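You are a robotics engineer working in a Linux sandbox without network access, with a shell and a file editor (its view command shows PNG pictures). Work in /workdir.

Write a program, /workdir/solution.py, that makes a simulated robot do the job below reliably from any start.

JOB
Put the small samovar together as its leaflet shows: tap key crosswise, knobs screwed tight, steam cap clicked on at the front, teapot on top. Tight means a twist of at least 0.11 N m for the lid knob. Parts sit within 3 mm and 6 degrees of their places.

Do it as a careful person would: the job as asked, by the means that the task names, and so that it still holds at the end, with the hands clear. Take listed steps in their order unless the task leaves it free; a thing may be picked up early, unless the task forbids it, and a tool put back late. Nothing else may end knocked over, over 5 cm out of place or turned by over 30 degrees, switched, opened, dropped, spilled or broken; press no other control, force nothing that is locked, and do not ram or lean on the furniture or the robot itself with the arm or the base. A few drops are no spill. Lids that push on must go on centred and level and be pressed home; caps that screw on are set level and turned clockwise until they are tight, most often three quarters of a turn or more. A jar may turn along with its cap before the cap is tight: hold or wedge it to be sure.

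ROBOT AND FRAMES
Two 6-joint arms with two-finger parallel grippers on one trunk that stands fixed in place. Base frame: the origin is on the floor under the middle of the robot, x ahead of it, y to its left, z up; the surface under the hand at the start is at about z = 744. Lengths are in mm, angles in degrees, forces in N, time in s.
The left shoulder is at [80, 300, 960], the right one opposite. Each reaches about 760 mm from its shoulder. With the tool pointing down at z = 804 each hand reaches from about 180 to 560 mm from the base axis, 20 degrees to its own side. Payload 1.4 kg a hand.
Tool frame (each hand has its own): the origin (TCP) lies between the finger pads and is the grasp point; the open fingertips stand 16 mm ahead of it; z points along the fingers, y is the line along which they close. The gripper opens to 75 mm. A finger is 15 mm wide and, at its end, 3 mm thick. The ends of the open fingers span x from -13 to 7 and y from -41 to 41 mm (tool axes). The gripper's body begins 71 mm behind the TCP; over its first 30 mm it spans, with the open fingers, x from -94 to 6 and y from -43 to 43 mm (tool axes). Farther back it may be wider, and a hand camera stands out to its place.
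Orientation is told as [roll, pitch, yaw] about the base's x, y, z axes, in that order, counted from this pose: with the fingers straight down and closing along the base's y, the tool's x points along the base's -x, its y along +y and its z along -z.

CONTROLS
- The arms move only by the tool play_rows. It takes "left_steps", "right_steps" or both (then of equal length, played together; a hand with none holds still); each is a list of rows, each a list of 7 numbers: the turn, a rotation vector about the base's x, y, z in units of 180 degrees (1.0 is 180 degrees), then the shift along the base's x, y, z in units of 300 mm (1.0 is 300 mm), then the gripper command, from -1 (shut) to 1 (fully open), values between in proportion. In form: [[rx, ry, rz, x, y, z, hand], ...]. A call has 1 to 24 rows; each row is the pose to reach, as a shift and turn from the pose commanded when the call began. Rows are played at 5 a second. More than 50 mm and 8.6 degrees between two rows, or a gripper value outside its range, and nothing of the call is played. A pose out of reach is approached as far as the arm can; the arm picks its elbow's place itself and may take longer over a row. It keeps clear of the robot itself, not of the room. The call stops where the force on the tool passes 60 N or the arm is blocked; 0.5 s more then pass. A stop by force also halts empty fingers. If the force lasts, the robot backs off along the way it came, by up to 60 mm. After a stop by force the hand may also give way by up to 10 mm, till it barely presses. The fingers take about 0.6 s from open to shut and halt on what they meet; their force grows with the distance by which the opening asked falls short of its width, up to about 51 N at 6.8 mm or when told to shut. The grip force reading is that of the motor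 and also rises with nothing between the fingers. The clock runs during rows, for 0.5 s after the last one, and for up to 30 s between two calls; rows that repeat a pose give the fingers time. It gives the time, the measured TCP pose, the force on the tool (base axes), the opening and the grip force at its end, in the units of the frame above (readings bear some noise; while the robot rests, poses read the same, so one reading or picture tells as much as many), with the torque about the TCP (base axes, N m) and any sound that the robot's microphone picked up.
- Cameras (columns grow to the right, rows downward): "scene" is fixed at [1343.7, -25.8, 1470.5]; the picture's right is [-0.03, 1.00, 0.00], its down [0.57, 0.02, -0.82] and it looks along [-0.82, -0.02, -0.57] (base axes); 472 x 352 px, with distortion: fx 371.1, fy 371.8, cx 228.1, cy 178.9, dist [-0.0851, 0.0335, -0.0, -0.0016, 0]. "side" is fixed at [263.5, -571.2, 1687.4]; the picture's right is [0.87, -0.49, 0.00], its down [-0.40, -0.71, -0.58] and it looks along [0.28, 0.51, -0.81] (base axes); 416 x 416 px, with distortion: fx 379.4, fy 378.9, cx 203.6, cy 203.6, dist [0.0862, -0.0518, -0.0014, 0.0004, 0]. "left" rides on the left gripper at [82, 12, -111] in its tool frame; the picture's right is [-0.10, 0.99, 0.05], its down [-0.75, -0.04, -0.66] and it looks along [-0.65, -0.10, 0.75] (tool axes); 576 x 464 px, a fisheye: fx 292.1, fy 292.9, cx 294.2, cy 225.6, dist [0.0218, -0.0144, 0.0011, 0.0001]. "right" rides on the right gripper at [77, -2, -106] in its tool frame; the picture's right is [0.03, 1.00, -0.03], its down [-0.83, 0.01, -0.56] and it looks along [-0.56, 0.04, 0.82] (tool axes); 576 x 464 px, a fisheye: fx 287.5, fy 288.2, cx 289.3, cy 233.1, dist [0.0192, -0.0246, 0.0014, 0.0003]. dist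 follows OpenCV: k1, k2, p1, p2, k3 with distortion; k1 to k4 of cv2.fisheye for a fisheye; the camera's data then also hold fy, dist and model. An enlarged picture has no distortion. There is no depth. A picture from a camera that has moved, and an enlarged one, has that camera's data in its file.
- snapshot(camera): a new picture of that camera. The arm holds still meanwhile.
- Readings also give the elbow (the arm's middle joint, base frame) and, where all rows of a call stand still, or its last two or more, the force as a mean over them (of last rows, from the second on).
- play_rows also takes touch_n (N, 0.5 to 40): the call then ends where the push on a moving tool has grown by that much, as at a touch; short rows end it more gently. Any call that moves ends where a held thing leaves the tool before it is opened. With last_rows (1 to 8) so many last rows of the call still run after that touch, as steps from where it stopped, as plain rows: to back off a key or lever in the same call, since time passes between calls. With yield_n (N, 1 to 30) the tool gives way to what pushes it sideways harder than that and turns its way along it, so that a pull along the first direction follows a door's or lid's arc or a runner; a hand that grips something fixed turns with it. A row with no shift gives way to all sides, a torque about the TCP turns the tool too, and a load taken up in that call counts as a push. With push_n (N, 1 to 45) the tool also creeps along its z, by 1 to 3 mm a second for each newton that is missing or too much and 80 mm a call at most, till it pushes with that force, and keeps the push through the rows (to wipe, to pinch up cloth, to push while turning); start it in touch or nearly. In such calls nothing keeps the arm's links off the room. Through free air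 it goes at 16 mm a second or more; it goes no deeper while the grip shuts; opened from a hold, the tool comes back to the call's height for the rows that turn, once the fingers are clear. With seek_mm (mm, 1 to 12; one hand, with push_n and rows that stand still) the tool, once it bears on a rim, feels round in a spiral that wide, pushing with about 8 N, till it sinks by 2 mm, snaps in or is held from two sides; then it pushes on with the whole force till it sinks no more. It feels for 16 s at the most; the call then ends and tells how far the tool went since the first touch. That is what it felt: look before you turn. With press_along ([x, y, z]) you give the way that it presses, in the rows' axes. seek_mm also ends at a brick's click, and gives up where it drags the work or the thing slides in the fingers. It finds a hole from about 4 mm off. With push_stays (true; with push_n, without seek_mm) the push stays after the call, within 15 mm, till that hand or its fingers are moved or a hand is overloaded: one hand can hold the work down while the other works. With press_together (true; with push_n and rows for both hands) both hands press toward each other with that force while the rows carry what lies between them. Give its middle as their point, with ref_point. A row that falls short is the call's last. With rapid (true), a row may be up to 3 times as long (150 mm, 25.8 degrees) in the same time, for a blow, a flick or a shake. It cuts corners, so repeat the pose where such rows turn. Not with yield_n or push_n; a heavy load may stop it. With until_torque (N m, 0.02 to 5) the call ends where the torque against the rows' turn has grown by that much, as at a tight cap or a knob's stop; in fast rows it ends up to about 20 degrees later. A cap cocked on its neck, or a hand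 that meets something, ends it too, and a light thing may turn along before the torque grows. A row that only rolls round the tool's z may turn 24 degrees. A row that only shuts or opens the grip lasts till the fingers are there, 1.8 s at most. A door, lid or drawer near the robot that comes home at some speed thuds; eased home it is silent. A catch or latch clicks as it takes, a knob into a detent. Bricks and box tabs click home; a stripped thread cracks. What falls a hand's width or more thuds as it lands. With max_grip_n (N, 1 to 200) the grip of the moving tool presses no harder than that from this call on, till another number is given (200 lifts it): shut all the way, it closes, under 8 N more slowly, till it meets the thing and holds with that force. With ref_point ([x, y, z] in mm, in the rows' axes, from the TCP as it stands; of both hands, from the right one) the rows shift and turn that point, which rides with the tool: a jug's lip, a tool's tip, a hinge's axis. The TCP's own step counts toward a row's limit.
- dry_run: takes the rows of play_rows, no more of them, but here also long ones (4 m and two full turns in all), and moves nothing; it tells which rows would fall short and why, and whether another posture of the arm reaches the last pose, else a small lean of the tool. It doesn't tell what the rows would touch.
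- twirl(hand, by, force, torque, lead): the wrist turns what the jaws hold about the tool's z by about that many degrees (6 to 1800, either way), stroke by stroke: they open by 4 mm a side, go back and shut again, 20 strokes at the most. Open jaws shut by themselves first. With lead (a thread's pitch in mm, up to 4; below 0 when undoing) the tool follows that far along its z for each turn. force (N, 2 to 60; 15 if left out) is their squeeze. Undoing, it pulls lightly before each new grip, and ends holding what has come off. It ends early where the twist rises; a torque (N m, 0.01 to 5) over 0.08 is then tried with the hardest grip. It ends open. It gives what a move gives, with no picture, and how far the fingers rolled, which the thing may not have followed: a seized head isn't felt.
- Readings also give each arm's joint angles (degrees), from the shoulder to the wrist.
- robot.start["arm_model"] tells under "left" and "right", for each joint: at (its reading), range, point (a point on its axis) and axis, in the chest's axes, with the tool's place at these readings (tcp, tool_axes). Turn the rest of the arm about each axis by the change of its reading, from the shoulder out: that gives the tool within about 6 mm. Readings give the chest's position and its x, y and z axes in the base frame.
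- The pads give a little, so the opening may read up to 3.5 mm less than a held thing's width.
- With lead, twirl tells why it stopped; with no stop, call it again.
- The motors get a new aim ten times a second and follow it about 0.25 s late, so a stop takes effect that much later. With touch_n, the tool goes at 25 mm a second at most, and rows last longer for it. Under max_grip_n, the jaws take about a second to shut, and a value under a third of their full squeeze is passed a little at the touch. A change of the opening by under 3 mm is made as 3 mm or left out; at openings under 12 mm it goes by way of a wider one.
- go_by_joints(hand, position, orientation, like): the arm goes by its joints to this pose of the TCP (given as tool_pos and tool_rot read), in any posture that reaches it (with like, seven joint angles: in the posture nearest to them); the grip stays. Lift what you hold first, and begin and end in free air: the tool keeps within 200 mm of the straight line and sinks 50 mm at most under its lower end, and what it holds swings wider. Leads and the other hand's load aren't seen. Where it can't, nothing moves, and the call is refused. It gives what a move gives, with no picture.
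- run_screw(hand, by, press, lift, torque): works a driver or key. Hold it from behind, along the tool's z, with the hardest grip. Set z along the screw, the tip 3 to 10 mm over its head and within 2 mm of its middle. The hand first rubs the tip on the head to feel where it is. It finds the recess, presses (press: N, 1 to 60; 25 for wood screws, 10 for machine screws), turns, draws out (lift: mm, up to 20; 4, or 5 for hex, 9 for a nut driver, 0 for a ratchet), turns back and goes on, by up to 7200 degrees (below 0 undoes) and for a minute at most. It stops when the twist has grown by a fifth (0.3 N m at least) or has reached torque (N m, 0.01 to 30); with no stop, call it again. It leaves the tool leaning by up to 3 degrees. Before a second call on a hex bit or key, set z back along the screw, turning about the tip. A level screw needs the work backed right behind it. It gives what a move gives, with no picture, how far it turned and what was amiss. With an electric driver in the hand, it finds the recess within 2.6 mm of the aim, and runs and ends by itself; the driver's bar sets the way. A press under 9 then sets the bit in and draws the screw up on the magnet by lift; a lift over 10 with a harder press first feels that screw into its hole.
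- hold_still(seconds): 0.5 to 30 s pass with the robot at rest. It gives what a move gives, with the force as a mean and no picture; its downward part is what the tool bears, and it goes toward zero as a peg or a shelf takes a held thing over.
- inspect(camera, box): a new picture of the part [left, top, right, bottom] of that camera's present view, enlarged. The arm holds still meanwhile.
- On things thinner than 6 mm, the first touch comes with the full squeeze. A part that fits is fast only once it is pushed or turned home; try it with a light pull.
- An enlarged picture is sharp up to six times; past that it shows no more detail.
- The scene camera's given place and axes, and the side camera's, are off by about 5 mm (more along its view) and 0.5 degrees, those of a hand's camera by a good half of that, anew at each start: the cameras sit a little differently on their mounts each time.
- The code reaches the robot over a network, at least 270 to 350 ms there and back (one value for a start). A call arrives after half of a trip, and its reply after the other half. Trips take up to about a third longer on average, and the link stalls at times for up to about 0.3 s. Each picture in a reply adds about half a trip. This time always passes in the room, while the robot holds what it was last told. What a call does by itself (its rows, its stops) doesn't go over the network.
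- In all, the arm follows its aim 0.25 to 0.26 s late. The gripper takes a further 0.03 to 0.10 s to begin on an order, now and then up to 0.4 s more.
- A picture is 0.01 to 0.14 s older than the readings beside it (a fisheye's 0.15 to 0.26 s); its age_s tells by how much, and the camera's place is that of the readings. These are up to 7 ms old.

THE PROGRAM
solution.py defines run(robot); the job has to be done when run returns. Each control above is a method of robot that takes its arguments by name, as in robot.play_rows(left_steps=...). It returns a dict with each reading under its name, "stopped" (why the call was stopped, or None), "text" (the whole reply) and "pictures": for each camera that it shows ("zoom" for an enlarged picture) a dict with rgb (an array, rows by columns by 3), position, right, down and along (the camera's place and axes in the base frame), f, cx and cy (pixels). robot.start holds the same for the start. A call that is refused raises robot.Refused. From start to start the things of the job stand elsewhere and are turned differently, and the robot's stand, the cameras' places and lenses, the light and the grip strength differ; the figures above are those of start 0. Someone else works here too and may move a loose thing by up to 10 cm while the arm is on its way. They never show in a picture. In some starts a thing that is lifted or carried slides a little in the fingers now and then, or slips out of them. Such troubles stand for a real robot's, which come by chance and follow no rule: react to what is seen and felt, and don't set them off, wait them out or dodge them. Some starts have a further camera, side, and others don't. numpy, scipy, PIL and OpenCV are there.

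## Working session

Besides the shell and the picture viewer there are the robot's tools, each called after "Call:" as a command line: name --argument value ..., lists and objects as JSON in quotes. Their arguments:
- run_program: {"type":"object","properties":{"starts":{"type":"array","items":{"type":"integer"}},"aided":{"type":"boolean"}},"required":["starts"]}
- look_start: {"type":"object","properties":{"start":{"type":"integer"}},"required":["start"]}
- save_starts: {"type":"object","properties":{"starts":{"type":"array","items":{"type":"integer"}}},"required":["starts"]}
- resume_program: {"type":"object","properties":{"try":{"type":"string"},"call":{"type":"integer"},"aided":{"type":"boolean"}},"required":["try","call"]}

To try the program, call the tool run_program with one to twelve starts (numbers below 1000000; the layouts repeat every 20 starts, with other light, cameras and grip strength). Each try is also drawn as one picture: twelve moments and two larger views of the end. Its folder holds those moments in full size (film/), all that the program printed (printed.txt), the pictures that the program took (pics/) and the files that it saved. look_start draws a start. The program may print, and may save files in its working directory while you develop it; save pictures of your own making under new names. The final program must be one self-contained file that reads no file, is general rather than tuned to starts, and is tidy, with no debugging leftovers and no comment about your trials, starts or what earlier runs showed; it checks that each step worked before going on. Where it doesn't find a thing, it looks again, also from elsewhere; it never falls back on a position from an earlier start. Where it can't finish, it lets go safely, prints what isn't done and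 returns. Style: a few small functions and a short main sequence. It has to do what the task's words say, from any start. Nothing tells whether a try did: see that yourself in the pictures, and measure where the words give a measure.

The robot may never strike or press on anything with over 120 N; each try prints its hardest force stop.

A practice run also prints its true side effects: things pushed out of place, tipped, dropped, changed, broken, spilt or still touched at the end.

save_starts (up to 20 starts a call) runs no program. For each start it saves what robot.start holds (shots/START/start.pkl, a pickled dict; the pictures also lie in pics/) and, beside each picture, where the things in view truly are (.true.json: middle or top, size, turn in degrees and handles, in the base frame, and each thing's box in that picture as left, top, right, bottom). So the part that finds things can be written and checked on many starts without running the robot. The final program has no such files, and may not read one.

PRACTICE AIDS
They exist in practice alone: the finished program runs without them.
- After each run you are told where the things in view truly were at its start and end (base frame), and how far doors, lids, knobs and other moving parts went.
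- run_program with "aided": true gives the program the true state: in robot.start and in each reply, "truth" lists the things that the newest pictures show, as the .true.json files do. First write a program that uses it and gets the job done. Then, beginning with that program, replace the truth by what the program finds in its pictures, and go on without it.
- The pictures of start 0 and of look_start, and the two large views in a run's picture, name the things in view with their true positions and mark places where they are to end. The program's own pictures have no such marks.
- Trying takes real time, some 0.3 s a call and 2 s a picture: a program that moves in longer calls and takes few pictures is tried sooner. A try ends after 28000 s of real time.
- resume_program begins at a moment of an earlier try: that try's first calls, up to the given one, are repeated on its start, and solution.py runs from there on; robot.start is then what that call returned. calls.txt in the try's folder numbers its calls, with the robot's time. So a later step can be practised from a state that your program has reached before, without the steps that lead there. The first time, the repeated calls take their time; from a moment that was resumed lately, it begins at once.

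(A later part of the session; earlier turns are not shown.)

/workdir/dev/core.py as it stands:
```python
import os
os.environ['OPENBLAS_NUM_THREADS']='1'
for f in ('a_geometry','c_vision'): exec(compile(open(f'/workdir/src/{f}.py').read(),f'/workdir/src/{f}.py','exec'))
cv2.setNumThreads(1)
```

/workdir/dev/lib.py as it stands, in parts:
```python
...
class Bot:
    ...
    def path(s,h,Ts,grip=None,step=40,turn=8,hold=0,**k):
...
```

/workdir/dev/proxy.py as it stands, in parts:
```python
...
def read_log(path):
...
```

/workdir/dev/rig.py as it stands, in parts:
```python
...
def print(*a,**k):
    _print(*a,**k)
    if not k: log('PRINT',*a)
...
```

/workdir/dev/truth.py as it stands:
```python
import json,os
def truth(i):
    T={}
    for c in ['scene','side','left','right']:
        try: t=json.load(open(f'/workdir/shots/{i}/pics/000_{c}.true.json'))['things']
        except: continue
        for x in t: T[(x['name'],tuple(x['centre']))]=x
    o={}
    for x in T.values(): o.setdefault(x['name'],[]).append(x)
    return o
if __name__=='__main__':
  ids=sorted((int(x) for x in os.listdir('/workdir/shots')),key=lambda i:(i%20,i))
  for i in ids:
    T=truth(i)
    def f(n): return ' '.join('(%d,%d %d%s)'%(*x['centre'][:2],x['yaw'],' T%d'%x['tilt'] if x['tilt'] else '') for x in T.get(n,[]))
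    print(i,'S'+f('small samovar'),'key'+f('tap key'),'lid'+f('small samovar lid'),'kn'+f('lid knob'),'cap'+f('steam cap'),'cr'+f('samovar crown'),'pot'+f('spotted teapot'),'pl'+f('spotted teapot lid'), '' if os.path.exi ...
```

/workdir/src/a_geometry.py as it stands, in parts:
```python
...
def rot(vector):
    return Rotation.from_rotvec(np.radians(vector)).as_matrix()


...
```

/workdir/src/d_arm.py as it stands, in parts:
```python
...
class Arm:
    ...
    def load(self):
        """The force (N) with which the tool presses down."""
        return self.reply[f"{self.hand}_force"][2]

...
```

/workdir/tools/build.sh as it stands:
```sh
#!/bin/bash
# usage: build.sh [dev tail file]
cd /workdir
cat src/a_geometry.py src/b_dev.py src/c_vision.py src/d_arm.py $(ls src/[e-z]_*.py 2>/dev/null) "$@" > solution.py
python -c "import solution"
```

```bash
cd /workdir && cat dev/models.py && cat dev/params.json | tr -d ' \n' | cut -c1-4000; echo; cat dev/rig.py dev/r1.py dev/ed.py; ls dev tools; ls runs 2>/dev/null | tail -3; ls
```

```text
import sys; sys.path.insert(0,'/workdir/dev')
from core import *
import json
P0=dict(
 knob=dict(r0=8.5,z1=12,r1=11.72,z2=16.5,z3=30.5,r2=7.2,z4=34.2,rb=4,z5=34.8,rh=3.1,rc=4.1),
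 cap=dict(r=9.37,z1=14,r2=2,z2=18.75),
 key=dict(r0=3.8,z0=3.5,r1=5.7,z1=20,rc=9.3,z2=23.5,rn=4,t=3.1,zb=25.5,xa=14,za=37,xb=16.2,zc=42,xc=13.3,zd=52.5,ze=57.8,hx=7.3,hz=42.3,hz2=50,hr=3),
 lid=dict(R=70.3,z1=6,z2=8.5,zm=12.5,rg=33,rg2=32.2,zg2=14.2,zg=14.5,rc=23.5,zc=14.6,zt=32,ri=21.3,rb=19.9,sx=51.5,sr=2.9,sz=23.5,vy=48,vr=5.5,vz=21,vh=3),
 crown=dict(r0=26,z1=17,R=36,z2=28,zt=38,ra=32.5,rb=30.5,zb=36,zl=31.5,rl=27,rm=21.5,zm=17,ri=20,zi=15.5),
 pot=dict(zb=15,zc=25,zd=35,ze=44,r0=28,z0=7,ra=26,rb=34.5,rc=38.3,rd=37.5,re=32.5,zn=50,rn=23.4,zt=60,rr=21.2,ri=19,rs=38.3,zs=27,ss=6.3,
          hx1=28,hz1=48,hx2=45,hz2=51,hx3=56,hz3=44,hx4=57,hz4=28,hx5=49,hz5=19,hx6=34,hz6=18,hr=4,sx1=35,sz1=22,sx2=51,sz2=28,sx3=57,sz3=42,sx4=61,sz4=55,sr1=7.5,sr2=5.5,sr3=4.2,sr4=3),
 potlid=dict(r0=18.3,z1=7,R=23.4,z2=9.3,zm=13.5,rk0=5,zk0=16,rk=7.5,zk1=23,zk2=26.5,rk3=4,zt=30),
 body=dict(zt=150,R=72.5,Ri=66,zr=143,Rw=71.5,rb3=70,rb2=63,rb1=47,zn1=43,rn=27,zn0=30,rf=46,zp=17,rc=19,zc=199,rct=17.5,rcd=16,hw=54,zp0=12,
           ty=100,tr=11.5,tz=85,tz1=57,tr1=9,tz0=52,thc=7,th=6,pz=71,pr=6.5,sy=127,sr=4.5,sz=48,hx=97.5,hz=138,hr=8,hl=28,zb1=135,zb2=103),
)
def knob(p): return Shape(Lathe([(0,11),(p.rh,11,0),(p.rh,1),(p.rc,0),(p.r0,0),(p.r0,p.z1,1),(p.r1,p.z2,0),(p.r1,p.z3),(p.r2,p.z4),(p.rb,p.z4,0),(p.rb,p.z5),(0,p.z5)]))
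def cap(p): return Shape(Lathe([(0,0),(p.r,0),(p.r,p.z1),(p.r2,p.z2,0),(0,p.z2)]))
def key(p):
    side=[(p.xa,p.za),(p.xb,p.zc),(p.xc,p.zd)]
    poly=[(0,p.zb),(0,p.ze)]+side+[(-x,z) for x,z in side]
    return Shape(Lathe([(0,0),(p.r0,0),(p.r1,p.z0,0),(p.r1,p.z1),(p.rc,p.z1),(p.rc,p.z2),(p.rn,p.z2),(p.rn,p.zb+4,0),(0,p.zb+4)]),
                 Hull([(x,y,z) for x,z in poly for y in (-p.t,p.t)]))
def lid(p):
    return Shape(Lathe([(p.rb,p.zc-3,0),(62,5,0),(62,0,0),(65,0),(65,p.z1,0),(p.R,p.z1),(p.R2,p.z2),(61,p.zm1,0),(48,p.zm2,0),(p.rg,p.zg,1),(p.rg2,p.zg2,1),(p.rc,p.zc,0),(p.rc,p.zt),(p.ri,p.zt),(p.rb,p.zt-1.4)],sides=64),
      marks=[*[Lathe([(0,11),(p.sr,11,0),(p.sr,p.sz-p.sc,0),(p.sr2,p.sz),(0,p.sz)],(s*p.sx,0,0),sides=20) for s in(-1,1)],
      Lathe([(0,12),(p.vr,12,0),(p.vr,p.vz-p.vc,0),(p.vr2,p.vz,1),(p.vh,p.vz,1),(0,p.vz)],(0,-p.vy,0),sides=24)])
def crown(p): return Shape(Lathe([(p.ri,0),(p.r0,0),(p.r0,p.z1),(p.R,p.z2),(p.R,p.zt),(p.ra,p.zt),(p.rb,p.zb),(p.rb,p.zl,0),(p.rl,p.zl),(p.rm,p.zm),(p.ri,p.zi,1)],sides=48))
P0['pot'].update(ea=38.5,eb=27.5,ez=27.5,zr=58.5,r2=22.5,z1=8.)
def pot(p):
    spots=[]
    for k in range(10):
        a=np.radians(36*k); d=np.array([np.cos(a),np.sin(a),0]); spots.append(Lathe([(0,-1),(p.ss,0,1),(0,0.3)],d*p.rs+p.zs*UP,d,16))
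    a0,a1=np.arcsin((p.z1-p.ez)/p.eb),np.arccos(p.rn/p.ea)
    belly=[(p.ea*np.cos(a),p.ez+p.eb*np.sin(a),int(a==a1)) for a in np.linspace(a0,a1,9)]
    return Shape(Lathe([(0,0),(p.r0,0),(p.r0,p.z0,1),*belly,(p.rn,p.zr,1),(p.r2,p.zt,0),(p.rr,p.zt,1),(p.ri,p.zt-.8,1),(p.ri,48,None),(0,48)],sides=48),marks=[*spots,
      *tube([(getattr(p,f'hx{i}'),0,getattr(p,f'hz{i}'),p.hr) for i in range(1,7)]),*tube([(-getattr(p,f'sx{i}'),0,getattr(p,f'sz{i}'),getattr(p,f'sr{i}')) for i in range(1,5)])])
def potlid(p): return Shape(Lathe([(0,0),(p.r0,0),(p.r0,p.z1),(p.R,p.z1),(p.R,p.z2),(14,p.zm,0),(p.rk0,p.zk0,1),(p.rk,p.zk1,1),(p.rk,p.zk2),(p.rk3,p.zt),(0,p.zt)]))
P0['body']=dict(zt=150,R=72.5,Ri=66,zr=143,Rw=70.5,rb3=69,zb3=88,rb2=62,zb2=66,rb1=46,zb1=50,zn1=43,rn=26,zn0=32,rf=46,zp=17,zf=19,rc=19,zc=199.2,rct=17.5,zct=197,rcd=16,hw=54,zp0=12,
   ty=100,tr=11.4,tz=85,tz1=59,tr1=9,tz0=55,thc=7.2,th=6,thz=84,pz=73,pr=6,cr=7.1,cy=84,sy=128,sr=4.7,sz=51,dy=116.5,dr=5.8,hx=97.3,hz=138,hr=8.2,hl=28,ba=103,bb=134,Rb=72,bw=1.2,zi=84,fx=46,fr=10.5)
def body(p):
    band=lambda z:[(p.Rw,z-p.bl-.8,0),(p.Rb,z-p.bl,1),(p.Rb,z,1),(p.Rw,z+p.bw,1)]
    bend=[(0,-p.dy-(p.sy-p.dy)*np.sin(a),p.pz-(p.sy-p.dy)*(1-np.cos(a)),p.sr) for a in np.radians([0,30,60,90])]
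    return Shape(Lathe([(0,p.zp-1),(p.rf,p.zp-1,0),(p.rf,p.zf),(p.rn+4,p.zn0-5,0),(p.rn,p.zn0,1),(p.rn,p.zn1,1),(p.rb1,p.zb1,0),(p.rb2,p.zb2,0),(p.rb3,p.zb3,0),*band(p.ba),*band(p.bb),(p.Rl,p.zl,1),(p.Rt,p.zt),(p.Ri,p.zt),(p.Ri,p.zi+15,0),(50,p.zi,0),(0,p.zi)],sides=64),
      Lathe([(0,79),(p.rc,79,0),(p.rc,p.zct,0),(p.rct,p.zc),(p.rcd,p.zc,1),(0,p.zc)]),
      marks=[box((-p.hw,p.hw),(-p.hw,p.hw),(p.zp0,p.zp)),
      Lathe([(0,p.tz0),(p.tr1,p.tz0),(p.tr1,p.tz1,0),(p.tr,p.tz1),(p.tr,p.tz),(p.thc,p.tz),(p.th,p.thz),(p.th,62,0),(0,62)],(0,-p.ty,0)),
      rod((0,-58,p.pz),(0,-p.cy-1,p.pz),p.pr,ends=0),rod((0,-p.cy,p.pz),(0,-p.ty+8,p.pz),p.cr),rod((0,-p.ty-8,p.pz),(0,-p.dy,p.pz),p.dr),
      *tube(bend),Lathe([(0,p.sz),(p.sr,p.sz),(p.sr,bend[-1][2],0),(0,bend[-1][2])],(0,-p.sy,0),sides=24),
      *[rod((s*p.hx,-p.hl,p.hz),(s*p.hx,p.hl,p.hz),p.hr) for s in(-1,1)]])
from types import SimpleNamespace as NS
def params():
    P={k:dict(v) for k,v in P0.items()}
    if os.path.exists('/workdir/dev/params.json'):
        for k,v in json.load(open('/workdir/dev/params.json')).items():
            if k in P: P[k].update({a:b for a,b in v.items() if a in P[k]})
    return P
def build(n,p): return globals()[n](NS(**p))
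NAME=dict(knob='lid knob',cap='steam cap',key='tap key',lid='small samovar lid',crown='samovar crown',pot='spotted teapot',potlid='spotted teapot lid',body='small samovar')
def true_poses(n,t,shape):
    c=np.array(t['centre'],float)
    if t.get('tilt',0)<3:
        R=rot(t['yaw']*UP); off={'body':[0,-29.5,0],'pot':[-1.5,0,0]}.get(n,[0,0,0]); p=c-R@off; p[2]=t['foot_top_z'][0]
        return [pose(R,p)]
    o=[]
    for a in range(0,360,15):
        for r in ([0] if n!='key' else [0,90]):
            R=rot(a*UP)@rot([0,t['tilt'],0])@rot(r*UP); o.append(pose(R,c-R@shape.centre))
    return o
def draw(pic,items,crop=None,size=480):
    k=size/max(pic.rgb.shape[:2]); im=cv2.resize(pic.rgb,None,fx=k,fy=k,interpolation=cv2.INTER_AREA if k<1 else cv2.INTER_CUBIC)
    for shape,T in items:
        P,W=outline(pic,shape,T,350)
        if not len(P): continue
        off,tr,_=pull(pic,T,P,W,1.0)
        for q,t in zip(pic.project(apply(T,P)),tr):
            cv2.circle(im,tuple(int(x) for x in np.round(((q+.5)*k-.5)*16)),14,(0,255,0) if t>.3 else (255,0,255),-1,cv2.LINE_AA,4)
    return im
P0['fingers']=dict(za=15.5,xa=4.5,ba=-5,ta=2.5, zb=-9,xb=6.6,bb=-29,tb=6,ib=1, xc=6.8,bc=-47,tc=12,ic=3, xd=7,td=20.5)
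def fingers(p,opening=75):
    L=[(p.za,p.xa,p.ba,p.ta,0),(p.zb,p.xb,p.bb,p.tb,p.ib),(-28,p.xc,p.bc,p.tc,p.ic),(-52,p.xd,-88,p.td,8)]
    S=[]
    for s in(-1,1):
        for a,b in zip(L,L[1:]):
            S.append(Hull([(x,s*(opening/2+y),z) for z,x0,x1,t,i in(a,b) for x,y in((x0,0),(x0,t),(x1,t),(x1,i))]))
    sh=Shape(*S,bulk=[box((-94,7),(-opening/2-21,opening/2+21),(-66,-53))]); e=sh.edges
    keep=(abs(e[:,2]-e[:,5])>1)|(e[:,2]>p.za-.1)
    keep&=np.einsum('ij,ij->i',e[:,6:9],e[:,9:12])<.95
    sh.edges=e[keep]
    return sh
def build(n,p,*a): return globals()[n](NS(**p),*a)
def blockers(e):
    if e['cam'] not in HANDS: return []
    h=e['cam']; T=pose(Rotation.from_euler('xyz',e['st'][h+'_tool_rot'],degrees=True).as_matrix()@np.diag([-1.,1,-1]),e['st'][h+'_tool_pos'])
    return [(build('fingers',params()['fingers'],e['st'][h+'_opening']),T)]

P0['board']=dict(X=105,Y=135,w=6,rx=51,ry=-89,R=16.4,rc=7.5,rb=6.3)
def board(p,ring=0):
    S=[box((-p.X,p.X),(-p.Y,p.Y),(0,9)),*[box((s*p.X,s*(p.X-p.w)),(-p.Y,p.Y),(8,12)) for s in(-1,1)]]
    if ring: S.append(Lathe([(p.rb,8,0),(p.R,8,0),(p.R,30),(p.rc,30),(p.rb,28.8)],(p.rx,p.ry,0),sides=32))
    return Shape(*S)
def joint(p,which):
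    d=vars(p); L,B=(f(NS(**{k[2:]:v for k,v in d.items() if k[:2]==c})) for f,c in((lid,'l.'),(body,'b.')))
    if which=='lid': return L
    if which=='body': return B
    if which=='covered': return Shape(*B.plain,marks=B.marked,bulk=[Placed(s,shift(z=d['l.seat'])) for s in L.solids])
    return Shape(*L.plain,*[Placed(s,shift(z=-d['l.seat'])) for s in B.plain],marks=L.marked)
P0['lid'].update(seat=145.5,sc=1.,sr2=2.,vr2=4.3,vc=1.2)
P0['lid'].update(R2=70.3,zm1=11.5,zm2=13.2); P0['body'].update(Rl=69.3,zl=146.8,Rt=70.3,bl=1.6)
{"fingers":{"za":15.5,"xa":4.209,"ba":-7.432,"ta":2.923,"zb":-14.02,"xb":6.6,"bb":-31.652,"tb":6.361,"ib":0.499,"xc":6.8,"bc":-47.0,"tc":11.959,"ic":3.0,"xd":7.0,"td":21.642},"body":{"zt":151.852,"R":70.32,"Ri":63.447,"zr":147.0,"Rw":70.28,"rb3":69.674,"zb3":85.933,"rb2":61.733,"zb2":65.429,"rb1":45.108,"zb1":50.675,"zn1":43.0,"rn":26.852,"zn0":30.366,"rf":45.185,"zp":18.542,"zf":17.665,"rc":19.146,"zc":199.0,"rct":17.195,"zct":195.906,"rcd":15.861,"hw":54.012,"zp0":11.655,"ty":102.007,"tr":11.429,"tz":85.565,"tz1":61.537,"tr1":8.728,"tz0":56.055,"thc":6.912,"th":6.339,"thz":84.407,"pz":72.79,"pr":5.793,"cr":6.752,"cy":87.032,"sy":129.701,"sr":4.533,"sz":49.335,"dy":117.673,"dr":5.154,"hx":98.214,"hz":136.035,"hr":7.11,"hl":24.918,"ba":108.031,"bb":137.521,"Rb":71.311,"bw":0.803,"zi":84.0,"fx":46.0,"fr":10.5,"Rl":68.387,"zl":146.762,"Rt":70.312,"bl":1.628},"knob":{"r0":8.471,"z1":12.004,"r1":11.47,"z2":16.995,"z3":31.04,"r2":6.992,"z4":35.062,"rb":3.899,"z5":35.896,"rh":3.298,"rc":4.336},"cap":{"r":9.464,"z1":13.983,"r2":3.134,"z2":18.946},"key":{"r0":4.198,"z0":3.186,"r1":5.904,"z1":19.92,"rc":9.367,"z2":23.112,"rn":3.648,"t":3.012,"zb":23.857,"xa":14.831,"za":37.423,"xb":16.336,"zc":41.692,"xc":13.159,"zd":52.448,"ze":57.569,"hx":7.271,"hz":42.131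,"hz2":49.8,"hr":2.988},"lid":{"R":70.3,"z1":6.0,"z2":8.945,"zm":12.5,"rg":33.473,"rg2":32.318,"zg2":13.939,"zg":14.042,"rc":24.383,"zc":13.912,"zt":30.857,"ri":21.45,"rb":20.036,"sx":52.77,"sr":2.798,"sz":22.949,"vy":47.832,"vr":5.359,"vz":20.863,"vh":2.872,"seat":145.85,"sc":1.382,"sr2":1.995,"vr2":4.464,"vc":0.903,"R2":70.285,"zm1":10.866,"zm2":13.498},"crown":{"r0":24.701,"z1":15.969,"R":36.072,"z2":28.82,"zt":37.949,"ra":32.472,"rb":30.452,"zb":35.846,"zl":31.018,"rl":26.495,"rm":21.543,"zm":17.034,"ri":21.383,"zi":15.858},"pot":{"zb":16.512,"zc":25.399,"zd":35.544,"ze":42.082,"r0":28.096,"z0":8.006,"ra":26.772,"rb":35.972,"rc":39.502,"rd":37.152,"re":34.377,"zn":49.292,"rn":23.525,"zt":60.888,"rr":21.972,"ri":19.348,"rs":38.608,"zs":29.866,"ss":5.737,"hx1":29.046,"hz1":46.047,"hx2":48.495,"hz2":50.185,"hx3":57.847,"hz3":44.858,"hx4":58.351,"hz4":29.802,"hx5":47.865,"hz5":20.833,"hx6":33.742,"hz6":17.818,"hr":3.73,"sx1":34.455,"sz1":22.2,"sx2":51.133,"sz2":30.085,"sx3":54.813,"sz3":42.259,"sx4":58.339,"sz4":54.938,"sr1":6.053,"sr2":4.869,"sr3":4.276,"sr4":3.498,"ea":39.42,"eb":27.349,"ez":27.696,"zr":59.576,"r2":22.614,"z1":8.088},"potlid":{"r0":19.223,"z1":7.201,"R":23.517,"z2":9.239,"zm":13.567,"rk0":5.576,"zk0":15.851,"rk":7.43,"zk1":23.792,"zk2":27.174,"rk3":3.947,"zt":30.28}}



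# ================================================================ development rig
import os, pickle, time, traceback
from proxy import Proxy
np.set_printoptions(precision=1, suppress=True, linewidth=200)
cv2.setNumThreads(1)
TN={'samovar':'small samovar','lid board':'samovar lid board','lid':'small samovar lid','crown':'samovar crown','teapot':'spotted teapot','teapot lid':'spotted teapot lid','lid knob 1':'lid knob','lid knob 2':'lid knob'}
class Rig: pass
RIG=Rig(); RIG.last=None; RIG.depth=0
def log(*a):
    with open('trace.txt','a') as f: print('%3d'%RIG.robot.n,'  '*RIG.depth,*a,file=f)
def fmt(v): return '['+' '.join('%.1f'%x for x in v)+']'
def true_of(thing,T):
    L=[t for t in (RIG.robot.truth or []) if t['name']==TN.get(thing.name,thing.name)]
    c=apply(T,thing.shape.centre)
    return min(L,key=lambda t:norm(t['centre']-c)) if L else None
def err(thing,T):
    t=true_of(thing,T)
    if t is None: return ''
    return 'err%s yaw%.0f tilt%.0f/%.0f'%(fmt(apply(T,thing.shape.centre)-t['centre']),wrap(heading(T[:,0])-t['yaw'],thing.period) if thing.period else 0,angle_between(T[:3,2],UP),t['tilt'])
def wrapped(name,after):
    f=globals()[name]
    def g(*a,**k):
        RIG.depth+=1
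        try: r=f(*a,**k)
        finally: RIG.depth-=1
        after(r,*a,**k); return r
    globals()[name]=g
def save_fit(tag,name,fit):
    if RIG.last is None: return
    pics,shape,T=RIG.last; os.makedirs('fits',exist_ok=True)
    im=np.hstack([cv2.resize(M.draw(p,[(shape,T)],size=480),(480,480)) for p in pics]).copy()
    cv2.putText(im,'%d %s %s %.2f'%(RIG.robot.n,tag,name,fit.match),(4,16),0,.55,(255,255,0),2)
    cv2.imwrite('fits/%03d_%s_%s.jpg'%(RIG.robot.n,tag,name.replace(' ','')),im[...,::-1])
def _refine(r,pics,shape,*a,**k): RIG.last=([copy.copy(p) for p in pics],shape,r.pose)
wrapped('refine',_refine)
def _see(r,bench,arm,thing,*a,**k):
    log('see',arm.hand[0],thing.name,'%.2f/%d'%(r.match,r.points),'off',fmt(arm.offset),'slack',fmt(arm.slack[2:]),err(thing,thing.pose)); save_fit('see',thing.name,r)
    RIG.robot.note(dict(call='see',n=RIG.robot.n,thing=thing.name,hand=arm.hand,match=r.match,rel=inv(RIG.last[0][0].pose)@RIG.last[2],tool=arm.pose,read=arm.read,mount=arm.mount,pose=thing.pose))
wrapped('see',_see)
def _held(r,bench,arm,*a,**k):
    t=arm.held; T=arm.pose@arm.hold; h=arm.hold
    log('held',t.name,'%.2f/%d'%(r.match,r.points),'hold',fmt(apply(h,t.shape.centre)),'axis',fmt(100*h[:3,2]),'to goal',fmt(np.r_[apply(inv(t.goal),T[:3,3]),rotvec(swing(UP,T[:3,2]))[:2],wrap(heading(T[:,0])-heading(t.goal[:,0]),t.period) if t.period else 0])); save_fit('held',t.name,r)
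    RIG.robot.note(dict(call='held',n=RIG.robot.n,thing=t.name,hand=arm.hand,match=r.match,rel=inv(RIG.last[0][0].pose)@RIG.last[2],tool=arm.pose,read=arm.read,mount=arm.mount,pose=T))
wrapped('see_held',_held)
wrapped('find',lambda r,b,t,*a,**k:log('find',t.name,'%.2f'%r.match,err(t,r.pose)))
wrapped('find_samovar',lambda r,b:log('samovar',err(b.body,b.body.pose),'level %.1f'%b.level))
wrapped('find_board',lambda r,b,t,s:log(t.name,err(t,t.pose)))
wrapped('plan',lambda m,b,t:log('plan',t.name,m.arm.hand,'lean',m.lean,'w',m.width,'cost %.1f'%m.cost,'stopover'*(m.stopover is not None)))
_play=Arm.play
def play(s,aims,**o):
    steps=[gap(s.aim,T) for T in aims]
    try: r=_play(s,aims,**o)
    except Trouble as e: log('TROUBLE',e,s.reply['stopped']); raise
    R=s.reply; h=s.hand
    extra=[l for l in R['text'].split('\n') if l and not l.startswith(('time_s','left','right','chest'))]
    if RIG.quiet and not extra: return r
    log('play',h[0],len(steps),fmt(steps[-1]),o or '','g%.0f'%s.grip,'-> open %.1f'%s.opening,'F',fmt(R[h+'_force']),'Mz %.2f'%R[h+'_moment'][2],*extra); return r
Arm.play=play
RIG.quiet=0
def quiet(name):
    f=getattr(Arm,name)
    def g(s,T,*a,**k):
        RIG.quiet+=1; n=RIG.robot.n
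        try: r=f(s,T,*a,**k)
        finally: RIG.quiet-=1
        log(name,s.hand[0],'x%d'%(RIG.robot.n-n),'left',fmt(gap(s.pose,T)),'sag',fmt(s.sag[:3]),'' if r is True else r if r is False else '%.1f'%r); return r
    setattr(Arm,name,g)
quiet('settle'); quiet('lower')
_creep=Arm.creep
def creep(s,*path,push=None,**k):
    if push is None: return _creep(s,*path,**k)
    RIG.quiet+=push is not None
    try: _creep(s,*path,push=push,**k)
    finally: RIG.quiet-=push is not None
    if push is not None: log('push',fmt(gap(path[-1],s.pose)[[0,1,2,5]]),'F',fmt(s.reply[s.hand+'_force']),'Mz',s.reply[s.hand+'_moment'][2],truths(TN.get(s.held.name,s.held.name) if s.held else 'steam cap','small samovar lid','small samovar',near=s.pose[:3,3]))
Arm.creep=creep
ARM_KEYS='sag aim width offset slack doubt mount told_mount hold grip knows_errors finger_match'.split()
def state(b):
    return dict(n=RIG.robot.n,level=b.level,sounds=list(b.sounds),things={t.name:{k:getattr(t,k) for k in('pose','seated','sure','done','turned','last_near','tight')} for t in(b.body,*b.boards,*b.parts)},
           arms=[{**{k:getattr(a,k) for k in ARM_KEYS},'read':a.read,'opening':a.opening,'held':a.held and a.held.name} for a in b.arms])
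def restore(b,d):
    b.level=d['level']; b.sounds[:]=d.get('sounds',[]); N={t.name:t for t in(b.body,*b.boards,*b.parts)}
    for n,v in d['things'].items(): N[n].__dict__.update(v)
    for a,v in zip(b.arms,d['arms']): a.__dict__.update(v); a.held=N.get(v['held'])
    return N
def checkpoint(b,tag,**extra):
    pickle.dump(dict(state(b),start=RIG.start,extra=extra),open('cp_%03d.pkl'%RIG.robot.n,'wb')); log('=== checkpoint',tag)
def cased(name):
    f=globals()[name]
    def g(b,arm,*a,**k):
        s=state(b); r=f(b,arm,*a,**k)
        RIG.robot.note(dict(call='case',fn=name,hand=arm.hand,args=[x.name if isinstance(x,Thing) else x for x in a],kw=k,before=s,after=state(b),match=r.match)); return r
    globals()[name]=g
cased('see'); cased('see_held')
def begin(robot,resume=None):
    RIG.robot=robot=Proxy(robot); RIG.start={'pictures':robot.start['pictures']} if not resume else None
    if not resume: return Bench(robot),None
    d=pickle.load(open(resume,'rb')); RIG.start=d['start']; robot.n=d['n']
    now=robot.hold_still(seconds=0.5); robot.start={**now,**d['start']}
    Arm.find_fingers=lambda s:None
    b=Bench(robot); restore(b,d)
    return b,d['extra']
def truths(*names,near=np.zeros(3)):
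    L=[min(c,key=lambda t:norm(t['centre']-near)) for n in names for c in [[t for t in RIG.robot.truth or [] if t['name']==n]] if c]
    return ' | '.join('%d %d %d y%d t%d'%(*t['centre'],t['yaw'],t['tilt']) for t in L)

def _mis(r,b,arm,t,*a,**k):
    log('MISFIT',t.name,fmt([*gap(t.goal,t.pose)[:3],r]),'true',truths(TN.get(t.name,t.name),near=t.centre),'/',truths(TN.get(t.parent.name,t.parent.name)),'/',truths('small samovar'))
wrapped('misfit',_mis)
for _n in('plan_turn','plan_press','plan_strokes','plan_sweep'): wrapped(_n,lambda m,b,t,_n=_n,**k:log(_n,t.name,m.arm.hand,'lean',m.lean,'cost %.1f'%m.cost,getattr(m,'sweep','')))
wrapped('find_nearby',lambda r,b,a,t,*x:(log('nearby',t.name,r,r and err(t,t.pose)),save_fit('near',t.name,Fit(None,r))))
wrapped('screw_tight',lambda r,b,t:log('TIGHT',t.name,t.turned))
wrapped('withdraw',lambda r,b,a:log('withdrawn',a.hand))
wrapped('survey',lambda r,b:checkpoint(b,'survey'))
wrapped('seat',lambda r,b,t:checkpoint(b,t.name+' seated'))
wrapped('persist',lambda r,b,t:(checkpoint(b,t.name+' done'),log('time',RIG.robot.st['time_s'],'real %d'%(time.time()-RIG.t0),'cpu %d'%time.process_time())))
RIG.t0=time.time()
_print=print
def print(*a,**k):
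    _print(*a,**k)
    if not k: log('PRINT',*a)
_install=install
def install(b,t):
    if t.failures>RIG.patience: t.failures=99; raise Trouble('enough')
    _install(b,t)
RIG.patience=3
def trial(robot,names=None,resume=None):
    b,_=begin(robot,resume)
    try:
        if not resume:
            for a in b.arms: make_way(a)
            survey(b)
        for t in b.parts:
            if not names or t.name in names: persist(b,t)
    except (Trouble,robot.Refused) as e: print('Giving up',e)
    except Exception: log(traceback.format_exc()); raise
    finish(b)
def run(robot):
    trial(robot)
def sub(p,a,b):
    p='/workdir/'+p; s=open(p).read(); assert a in s,(p,a[:60]); open(p,'w').write(s.replace(a,b))
def between(p,a,b,new):
    p='/workdir/'+p; s=open(p).read(); i=s.index(a); j=s.index(b,i+1) if b else len(s); open(p,'w').write(s[:i]+new+s[j:])
dev:
__pycache__
bias2.py
bundle.py
cal2.py
cal3.py
calib.py
core.py
cp.py
ed.py
geo.py
lib.py
mkcp.py
models.py
params.json
params_029.json
params_030.json
proxy.py
r1.py
r2.py
replay.py
rig.py
t_find.py
t_key.py
t_key1.py
t_lying.py
t_plan.py
t_pot.py
t_slack.py
t_stiff.py
t_survey.py
t_trunk.py
truth.py
vis.py

tools:
bias.py
build.sh
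fits.py
knobs.py
mon.sh
mont.py
moved.py
offs.py
raw.py
slides.py
steps.py
texts.py
tight.py
track.py
wound.py
032_start77
032_start78
032_start79
dev
pics
runs
shots
solution.py
src
start0
tools
```

```bash
cd /workdir && cat dev/t_trunk.py; cat dev/t_plan.py; for s in 64 74 66; do echo == $s; grep -n -B3 "TROUBLE" runs/032_start$s/trace.txt | cut -c1-330 | head -14; done; cat dev/proxy.py
```

```text
import sys; sys.path[:0]=['/workdir/dev','/workdir']
from solution import *
import glob,pickle
ok=[]
for d in sorted(glob.glob('/workdir/runs/0[123]*/log.pks')):
    f=open(d,'rb')
    while 1:
        try: e=pickle.load(f)
        except Exception: break
        if e['call']!='play_rows' or 'st' not in e: continue
        t=e.get('text') or e['st'].get('text',''); h=[a for a in e['args'] if 'steps' in a][0][:-6]
        T=pose(Rotation.from_euler('xyz',e['st'][h+'_tool_rot'],degrees=True).as_matrix()@DOWN,e['st'][h+'_tool_pos'])
        B=hand_balls(round(e['st'][h+'_opening'])); P=apply(T,B[:,:3]); D=TRUNK.distance(P,90)-B[:,3]; k=D.argmin()
        row=(round(D[k],1),d.split('/')[3],e['n'],B[k].round(),P[k].round(),e['st'][h+'_joint angles'])
        if "robot's body" in t: print('BODY',*row)
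        else: ok.append(row)
ok.sort(key=lambda r:r[0]); seen=set()
for r in ok:
    if r[1] not in seen and len(seen)<12: seen.add(r[1]); print('ok',*r)
import os; os.environ['OPENBLAS_NUM_THREADS']='1'
import sys; sys.path.insert(0,'/workdir/dev'); sys.path.insert(0,'/workdir')
import solution as S, numpy as np, time, glob, pickle
from truth import truth
from t_find import Fake, TN
S.Arm.find_fingers=lambda s:None
def bench_from_truth(i,seed=0):
    b=S.Bench(Fake(i)); rng=np.random.default_rng(seed+i); T={}
    for j in range(i%20,60,20):
        for k,v in truth(j).items():
            if len(v)>len(T.get(k,[])): T[k]=v
    T.update({k:v for k,v in truth(i).items() if len(v)>=len(T[k])})
    b.level=T['small samovar'][0]['foot_top_z'][0]
    for th in [b.body,*b.boards,*b.parts]:
        if TN.get(th.name,th.name) not in T: continue
        L=T[TN.get(th.name,th.name)]; t=L[-1 if th is b.knobs[1] else 0]; c=np.array(t['centre'],float)
        if t['tilt']<5:
            R=S.rot(t['yaw']*S.UP); p=c-R@(th.shape.centre*[1,1,0]); p[2]=b.level+(t['foot_top_z'][0]-b.level>5)*9
        else:
            R=S.rot(rng.uniform(0,360)*S.UP)@S.rot([t['tilt'],0,0]); p=c-R@th.shape.centre
            p[2]+=b.floor(c)-(th.shape.corners@R[2]+p[2]).min()
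        th.pose=S.pose(R,p)
    return b
if __name__=='__main__':
  for i in range(int(sys.argv[1]),20,2):
    b=bench_from_truth(i); t0=time.time(); o=''
    for th in b.parts:
        if th.pose is None: continue
        o+=th.name[-5:].strip()+':'
        for k in range(3):
            m=S.plan(b,th)
            if m.cost>50: o+='FAIL'; break
            o+=f"{m.arm.hand[0]}{m.lean:.0f}/{m.cost:.0f}"+('>' if m.stopover is not None else '')
            if m.stopover is None: break
            th.pose=m.stopover
        o+=' '; th.pose=th.goal; th.seated=True
    print(i,o,'%.0fs'%(time.time()-t0),flush=True)
== 64
394-465  === checkpoint lid knob 2 done
395-465  time 1264.3 real 2001 cpu 50
396-465      plan steam cap right lean 10.0 w 18.7 cost 2.6 
397:466      TROUBLE the right arm has stopped short: out of reach None
398-466    PRINT steam cap: the right arm has stopped short: out of reach
399-466    withdrawn left
400:467      TROUBLE the right arm has stopped short: out of reach None
--
410-478      find steam cap 0.47 err[13.6 -9.4 1.9] yaw0 tilt0/0
411-478    === checkpoint survey
412-478      plan steam cap right lean 5.0 w 18.7 cost 3.0 
413:479      TROUBLE the right arm has stopped short: out of reach None
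414-479    PRINT steam cap: the right arm has stopped short: out of reach
415-479    withdrawn left
== 74
393-431      settle r x1 left [0.2 -0.9 -0.3 -0.3 -0.1 -0.2] sag [0.9 0.8 0.9] 
394-432      see r steam cap 0.66/600 off [24.3 -4.6 -7.0] slack [0.4 3.6 2.7 2.2] err[5.6 -10.6 -5.1] yaw0 tilt0/0
395-433      play r 15 [-0.5 -0.1 -1.7 -0.2 0.1 -0.0]  g33 -> open 32.2 F [0.2 0.3 -0.8] Mz -0.01
396:434      TROUBLE the right arm has stopped short: out of reach None
--
415-450      settle r x1 left [0.4 -1.4 -0.1 -0.3 -0.2 -0.3] sag [0.9 0.8 0.9] 
416-451      see r steam cap 0.65/600 off [24.2 -5.5 -7.0] slack [0.4 3.6 2.6 2.3] err[5.6 -10.6 -5.1] yaw0 tilt0/0
417-452      play r 15 [-0.1 -0.3 -1.1 -0.1 -0.0 -0.0]  g33 -> open 32.2 F [0.5 0.2 -0.3] Mz 0.01
418:453      TROUBLE the right arm has stopped short: out of reach None
--
437-469      settle r x1 left [-1.3 -0.8 -1.0 -0.3 0.1 0.1] sag [0.9 0.8 0.9] 
438-470      see r steam cap 0.61/600 off [23.9 -5.5 -7.0] slack [0.4 3.6 2.5 2.3] err[5.6 -10.6 -5.1] yaw0 tilt0/0
439-471      play r 15 [-0.4 -0.9 -0.6 -0.1 0.0 0.0]  g33 -> open 32.2 F [-0.3 -0.8 -2.0] Mz 0.02
440:472      TROUBLE the right arm has stopped short: out of reach None
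== 66
206-241      play l 9 [-111.2 253.2 -146.5 -5.5 9.7 38.8]  g37 -> open 37.0 F [-2.7 -1.6 -0.8] Mz -0.03
207-242      see l lid knob 2 0.49/567 off [17.3 -2.4 -0.4] slack [0.0 0.2 1.8 -3.7] err[16.9 -7.4 -1.3] yaw0 tilt0/0
208-243      play l 3 [2.8 9.6 -45.2 -0.1 0.5 0.0]  g37 -> open 37.0 F [-2.1 0.1 1.9] Mz 0.01
209:244      TROUBLE the left arm has stopped short: out of reach None
import pickle, cv2, numpy as np
class Proxy:
    """Logs every call; pictures are kept as JPEG."""
    def __init__(s,robot): s.r=robot; s.start=robot.start; s.Refused=robot.Refused; s.st=robot.start; s.tag=''; s.f=open('log.pks','wb'); s.n=0; s.truth=robot.start.get('truth'); s.extra=None
    def __getattr__(s,name):
        def call(**k):
            r=getattr(s.r,name)(**k); s.n+=1
            if 'left_tool_pos' in r: s.st=r
            if r.get('truth'): s.truth=r['truth']
            e=dict(call=name,args=k,n=s.n,name=s.tag,cam=k.get('camera'),text=r.get('text'),truth=r.get('truth'),st={a:b for a,b in s.st.items() if a not in('pictures','arm_model','truth')})
            for d in (r.get('pictures') or {}).values():
                e['pic']={**d,'rgb':cv2.imencode('.jpg',d['rgb'],[1,96,cv2.IMWRITE_JPEG_SAMPLING_FACTOR,cv2.IMWRITE_JPEG_SAMPLING_FACTOR_444])[1]}
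            s.note(e); return r
        return call
    def note(s,e): pickle.dump(e,s.f); s.f.flush()
def read_log(path):
    out=[]
    with open(path,'rb') as f:
        while 1:
            try: e=pickle.load(f)
            except (EOFError,pickle.UnpicklingError): return out
            if 'pic' in e: e['pic']['rgb']=cv2.imdecode(e['pic']['rgb'],1)
            out.append(e)
```

```bash
cd /workdir && tools/build.sh && python dev/t_trunk.py 2>&1 | cut -c1-200; python - <<'E'
import sys; sys.path[:0]=['/workdir/dev']
from proxy import read_log
for s,n in((64,466),(74,434),(66,244)):
    for e in read_log(f'/workdir/runs/032_start{s}/log.pks'):
        if e.get('n')==n and e['call']=='play_rows':
            print(s,[l for l in e['text'].split('\n') if not l.startswith(('time','left','right','chest'))]); h=[a for a in e['args'] if 'steps' in a][0][:-6]; print(e['st'][h+'_tool_pos'],e['st'][h+'_tool_rot'],e['st'][h+'_joint angles'],e['st'][h+'_elbow'])
E
```

```text
BODY 11.0 029_start21 77 [-78. -28. -69.  22.] [183. -12. 858.] [66.7, 34.3, 0.0, 104.4, 54.1, 109.0, -50.7]
BODY 11.8 029_start21 78 [-78. -28. -69.  22.] [184. -13. 858.] [66.6, 34.3, 0.0, 104.3, 53.8, 108.9, -50.8]
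BODY 12.5 029_start21 79 [-78. -28. -69.  22.] [185. -15. 858.] [66.6, 34.3, 0.0, 104.1, 53.5, 108.8, -50.9]
BODY -0.0 032_start64 466 [-10. -36. -69.  21.] [ 171. -372.  909.] [-27.6, -18.7, 0.0, 152.0, 37.8, 98.2, 48.7]
BODY -1.7 032_start64 467 [-10. -36. -69.  21.] [ 170. -370.  913.] [-27.6, -19.8, 0.0, 151.8, 39.2, 98.1, 49.3]
BODY -5.7 032_start64 479 [-10. -36. -69.  21.] [ 166. -392.  920.] [-35.6, -18.1, 0.0, 148.9, 40.3, 97.8, 46.5]
BODY -5.4 032_start64 480 [-10. -36. -69.  21.] [ 166. -389.  923.] [-34.5, -18.7, 0.0, 148.6, 41.6, 97.8, 47.4]
BODY -3.3 032_start64 492 [-10. -36. -69.  21.] [ 168. -378.  917.] [-33.6, -16.4, 0.0, 148.9, 42.1, 94.2, 49.2]
BODY -4.5 032_start64 493 [-10. -36. -69.  21.] [ 167. -376.  919.] [-33.3, -17.2, 0.0, 148.8, 43.2, 93.9, 49.5]
BODY 1.9 032_start64 505 [-10.  36. -69.  21.] [ 173. -367.  918.] [-23.2, -16.1, 0.0, 148.8, 44.4, 88.4, -70.1]
BODY 1.9 032_start64 506 [-10.  36. -69.  21.] [ 173. -366.  921.] [-22.7, -16.5, 0.0, 148.3, 45.4, 88.8, -69.9]
BODY 4.0 032_start66 244 [  88.    5. -116.   25.] [179. 200. 859.] [13.1, -5.6, 0.0, 155.2, 14.7, 117.7, 55.3]
BODY 4.8 032_start74 434 [  88.    5. -116.   25.] [ 180. -235.  864.] [-3.3, 2.3, 0.0, 154.8, 6.3, 96.1, 33.5]
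BODY 3.8 032_start74 453 [  88.    5. -116.   25.] [ 179. -234.  864.] [-2.9, 2.7, 0.0, 154.6, 6.7, 96.1, 33.7]
BODY 17.4 032_start74 472 [  88.    5. -116.   25.] [ 193. -211.  856.] [1.1, 0.9, 0.0, 156.8, 4.9, 102.9, 47.4]
BODY 12.9 032_start74 491 [  88.    5. -116.   25.] [ 188. -212.  861.] [0.7, -1.1, 0.0, 157.2, 6.6, 102.5, 47.0]
ok -5.8 032_start66 246 [  88.    5. -116.   25.] [170. 190. 927.] [16.9, -19.1, 0.0, 146.0, 39.5, 118.5, 59.8]
ok -4.8 023_start4 93 [  88.    5. -116.   25.] [ 170. -372.  941.] [-23.2, 29.5, 0.0, 127.0, 50.9, 95.5, -9.9]
ok -2.2 032_start74 436 [  88.    5. -116.   25.] [ 173. -231.  935.] [-2.0, -13.9, 0.0, 147.4, 30.6, 96.0, 34.7]
ok -1.4 023_start9 117 [  88.    5. -116.   25.] [ 174. -352.  880.] [21.0, -5.6, 0.0, 159.5, 17.5, 82.0, -49.5]
ok -0.9 032_start76 682 [  88.    5. -116.   25.] [ 165. -444.  856.] [-32.0, -7.4, 0.0, 154.4, 17.2, 54.0, -66.6]
ok 2.9 032_start64 494 [ -4. -41. -46.  11.] [ 162. -371.  934.] [-32.9, -21.5, 0.0, 142.1, 54.7, 94.0, 50.0]
ok 8.0 021_start14 233 [  88.    5. -116.   25.] [ 183. -243.  887.] [-5.5, 1.6, 0.0, 150.1, 15.2, 92.8, 30.6]
ok 8.8 029_start21 73 [-78. -28. -69.  22.] [181.  -9. 857.] [66.9, 34.1, 0.0, 105.0, 54.0, 109.3, -50.8]
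ok 9.9 029_start1 95 [  88.    5. -116.   25.] [185. 161. 917.] [71.1, 40.8, 0.0, 72.2, 39.4, 142.3, 59.3]
ok 10.1 032_start77 298 [  88.    5. -116.   25.] [186. 113. 903.] [71.6, 46.9, 0.0, 70.4, 24.7, 90.9, 3.2]
ok 13.5 028_start15 597 [  88.    5. -116.   25.] [189. -86. 922.] [64.3, 49.3, 0.0, 65.0, 45.2, 97.6, 28.2]
ok 15.6 013_start14 27 [  88.    5. -116.   25.] [191. 211. 880.] [36.9, 3.8, 0.0, 143.2, 6.7, 89.1, -1.6]
64 []
[209.5, -367.7, 840.7] [1.4, -12.0, -77.1] [-27.6, -18.7, 0.0, 152.0, 37.8, 98.2, 48.7] [3.0, -270.0, 1209.9]
74 []
[275.4, -305.6, 779.2] [4.4, -17.1, -38.3] [-3.3, 2.3, 0.0, 154.8, 6.3, 96.1, 33.5] [90.9, -301.9, 1224.2]
66 []
[274.8, 296.5, 805.9] [2.2, -31.4, 45.5] [13.1, -5.6, 0.0, 155.2, 14.7, 117.7, 55.3] [53.8, 301.1, 1223.0]
```

View /workdir/start0/pics/000_side.png

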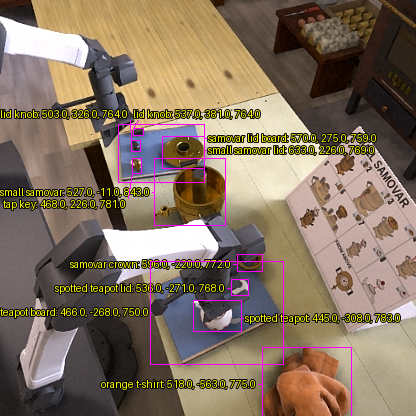

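```bash
cd /workdir && python - <<'E'
import sys; sys.path[:0]=['/workdir/dev']
from proxy import read_log
import re
for s,ns in ((64,(466,479,505)),(74,(434,472)),(66,(244,))):
    for e in read_log(f'/workdir/runs/032_start{s}/log.pks'):
        if e.get('n') in ns and e['call']=='play_rows':
            print(s,[l[:400] for l in e['text'].split('\n') if 'reach' in l])
E
```

```text
64 ["right hand out of reach, approached as far as the arm can: row 16 (row 16: the arm would meet the robot's body; short by 8.0 mm and 3.0 degrees)"]
64 ["right hand out of reach, approached as far as the arm can: row 9 (row 9: the arm would meet the robot's body; short by 15.0 mm and 1.0 degrees)"]
64 ["right hand out of reach, approached as far as the arm can: row 17 (row 17: the arm would meet the robot's body; short by 15.0 mm and 6.0 degrees)"]
74 ["right hand out of reach, approached as far as the arm can: row 4 (row 4: the arm would meet the robot's body; short by 7.0 mm and 1.0 degrees)"]
74 ["right hand out of reach, approached as far as the arm can: row 4 (row 4: the arm would meet the robot's body; short by 10.0 mm and 1.0 degrees)"]
66 ["left hand out of reach, approached as far as the arm can: row 2 (row 2: the arm would meet the robot's body; short by 12.0 mm and 1.0 degrees)"]
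```

View /workdir/start0/pics/000_scene.png

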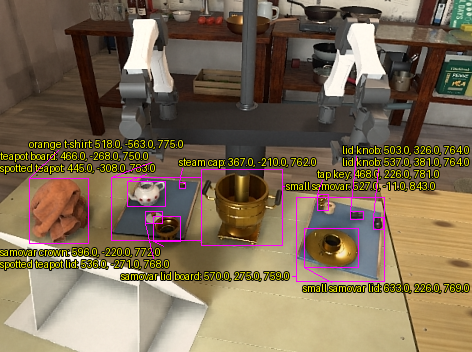

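```bash
cd /workdir && cat tools/steps.py | head -30; cat > tools/centring.py <<'E'
import sys,pickle,glob,re,numpy as np
name,tn=sys.argv[2],sys.argv[3]
for d in sorted(glob.glob(f'/workdir/runs/{sys.argv[1]}_*')):
    m=re.findall(r'^ *(\d+) .*checkpoint '+name+' seated',open(d+'/trace.txt').read(),re.M)
    if not m: continue
    n=int(m[-1]); f=open(d+'/log.pks','rb'); o=[]; lid=None
    while 1:
        try: e=pickle.load(f)
        except Exception: break
        if not e.get('truth'): continue
        T={t['name']:t for t in e['truth']}
        if 'small samovar lid' in T: lid=np.array(T['small samovar lid']['centre'])
        if n-int(sys.argv[4])<=e['n']<=n+2 and tn in T and e['call']=='play_rows':
            h=[a for a in e['args'] if 'steps' in a][0][:-6]
            c=np.array(T[tn]['centre'])-lid
            o.append('%d,%d,%d t%d o%d'%(*c,T[tn]['tilt'],e['st'][h+'_opening'])); rot=e['st'][h+'_tool_rot']
    print(d[-2:],h[0],np.round(rot[1:]),' | '.join(o))
E
python tools/centring.py 032 crown 'samovar crown' 8;python tools/centring.py 032 teapot 'spotted teapot' 5
```

```text
import sys; sys.path.insert(0,'/workdir/dev')
import pickle,numpy as np
from scipy.spatial.transform import Rotation as Ro
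fmt=lambda v:'['+' '.join('%.1f'%x for x in v)+']'
run,h,a,b=sys.argv[1:5]; names=sys.argv[5:]; P0=None
f=open(f'/workdir/runs/{run.replace("_","_start")}/log.pks','rb')
while 1:
    try: e=pickle.load(f)
    except EOFError: break
    if e['call']=='play_rows' and int(a)<=e['n']<=int(b) and h+'_steps' in e['args']:
        st=e['st']; P=np.array(st[h+'_tool_pos']); R=Ro.from_euler('xyz',st[h+'_tool_rot'],degrees=True)
        if P0 is None: P0,R0=P,R
        r=np.array(e['args'][h+'_steps'])
        print(e['n'],len(r),'at',fmt(np.r_[P-P0,(R*R0.inv()).as_rotvec(degrees=True)]),'o',st[h+'_opening'],'F',fmt(st[h+'_force']),*['| %d %d %d y%d t%d'%(*t['centre'],t['yaw'],t['tilt']) for n in names for t in e['truth'] or [] if t['name']==n])
63 r [-52.  34.] 0,0,52 t1 o71 | 0,0,47 t1 o71 | 0,0,42 t1 o71 | 0,0,38 t2 o71 | 0,0,35 t1 o71 | 0,0,35 t1 o71 | 0,0,35 t0 o74 | 0,0,35 t0 o74 | 0,0,35 t0 o74
66 r [-24.  40.] -1,-2,52 t0 o71 | -1,-1,47 t1 o71 | -1,0,42 t1 o71 | -1,-1,37 t0 o71 | -1,-1,35 t0 o71 | -1,-2,35 t0 o71 | -1,-2,35 t0 o75 | -1,-2,35 t0 o75 | -1,-2,35 t0 o75
70 r [-46.  31.] 0,-1,54 t1 o69 | -1,0,49 t1 o69 | 0,-1,45 t3 o69 | 0,-1,38 t3 o69 | 0,0,36 t3 o69 | 0,-1,36 t3 o69 | 1,0,35 t0 o75 | 1,0,35 t0 o75 | 1,0,35 t0 o75
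71 r [-30.  23.] 0,0,43 t2 o71 | 0,0,38 t2 o71 | 0,0,37 t2 o71 | 2,0,36 t1 o71 | 0,-1,35 t0 o71 | 0,-1,35 t0 o71 | 0,-1,35 t0 o75 | 0,-1,35 t0 o75 | 0,-1,35 t0 o75
76 r [-27.  33.] -1,-1,51 t0 o70 | -1,0,47 t0 o70 | -1,-2,43 t0 o70 | -2,-1,38 t1 o70 | -1,0,36 t1 o70 | -2,-1,35 t0 o70 | -1,0,35 t0 o75 | -1,-1,35 t0 o75 | -1,-1,35 t0 o75
77 r [-33.  32.] 0,0,46 t2 o71 | 0,-1,43 t3 o71 | 1,-1,38 t3 o71 | 1,-1,37 t3 o71 | 1,0,36 t2 o71 | 1,0,36 t2 o71 | 2,0,35 t0 o75 | 2,0,35 t0 o75 | 2,0,35 t0 o75
78 r [-30.  29.] 0,-1,53 t3 o71 | -1,-1,47 t4 o71 | 1,0,44 t5 o71 | 1,-1,40 t7 o71 | 2,0,36 t3 o71 | 2,0,37 t3 o71 | 2,0,35 t0 o74 | 2,0,35 t0 o74 | 2,0,35 t0 o74
79 r [-38.  13.] 0,0,50 t1 o71 | -1,0,45 t1 o71 | 1,0,42 t1 o71 | 0,1,37 t1 o71 | 0,1,35 t0 o71 | 0,1,35 t0 o71 | 0,1,35 t0 o75 | 0,1,35 t0 o75 | 0,1,35 t0 o75
63 l [-40. -16.] 0,1,78 t1 o45 | 0,1,77 t1 o45 | 0,1,77 t1 o45 | 0,1,76 t0 o61 | 0,1,76 t0 o61 | 0,1,76 t0 o61
66 r [-37.  -5.] -1,-1,77 t0 o45 | -1,-2,77 t1 o45 | -2,-3,77 t0 o45 | -2,-2,77 t0 o61 | -2,-2,77 t0 o61 | -2,-2,77 t0 o61
70 l [-47.  -8.] 1,0,79 t1 o45 | 2,0,78 t0 o45 | 1,0,77 t0 o45 | 1,0,77 t0 o60 | 1,0,77 t0 o60 | 1,0,77 t0 o60
76 r [-38.  39.] -1,0,79 t0 o45 | -1,1,78 t0 o45 | -3,0,77 t0 o45 | -3,2,77 t0 o60 | -3,2,77 t0 o60 | -3,2,77 t0 o60
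77 r [-38.   7.] 2,-1,78 t1 o45 | 2,0,77 t0 o45 | 2,0,78 t0 o45 | 2,0,77 t0 o60 | 2,0,77 t0 o60 | 2,0,77 t0 o60
78 r [-35.  51.] 1,0,81 t0 o45 | 1,0,78 t0 o45 | 1,0,77 t0 o45 | 2,0,77 t0 o60 | 2,0,77 t0 o60 | 2,0,77 t0 o60
79 r [-49.  57.] -1,1,79 t0 o45 | 0,1,79 t0 o45 | -2,0,77 t0 o45 | -2,0,77 t0 o61 | -2,0,77 t0 o61 | -2,0,77 t0 o61
```

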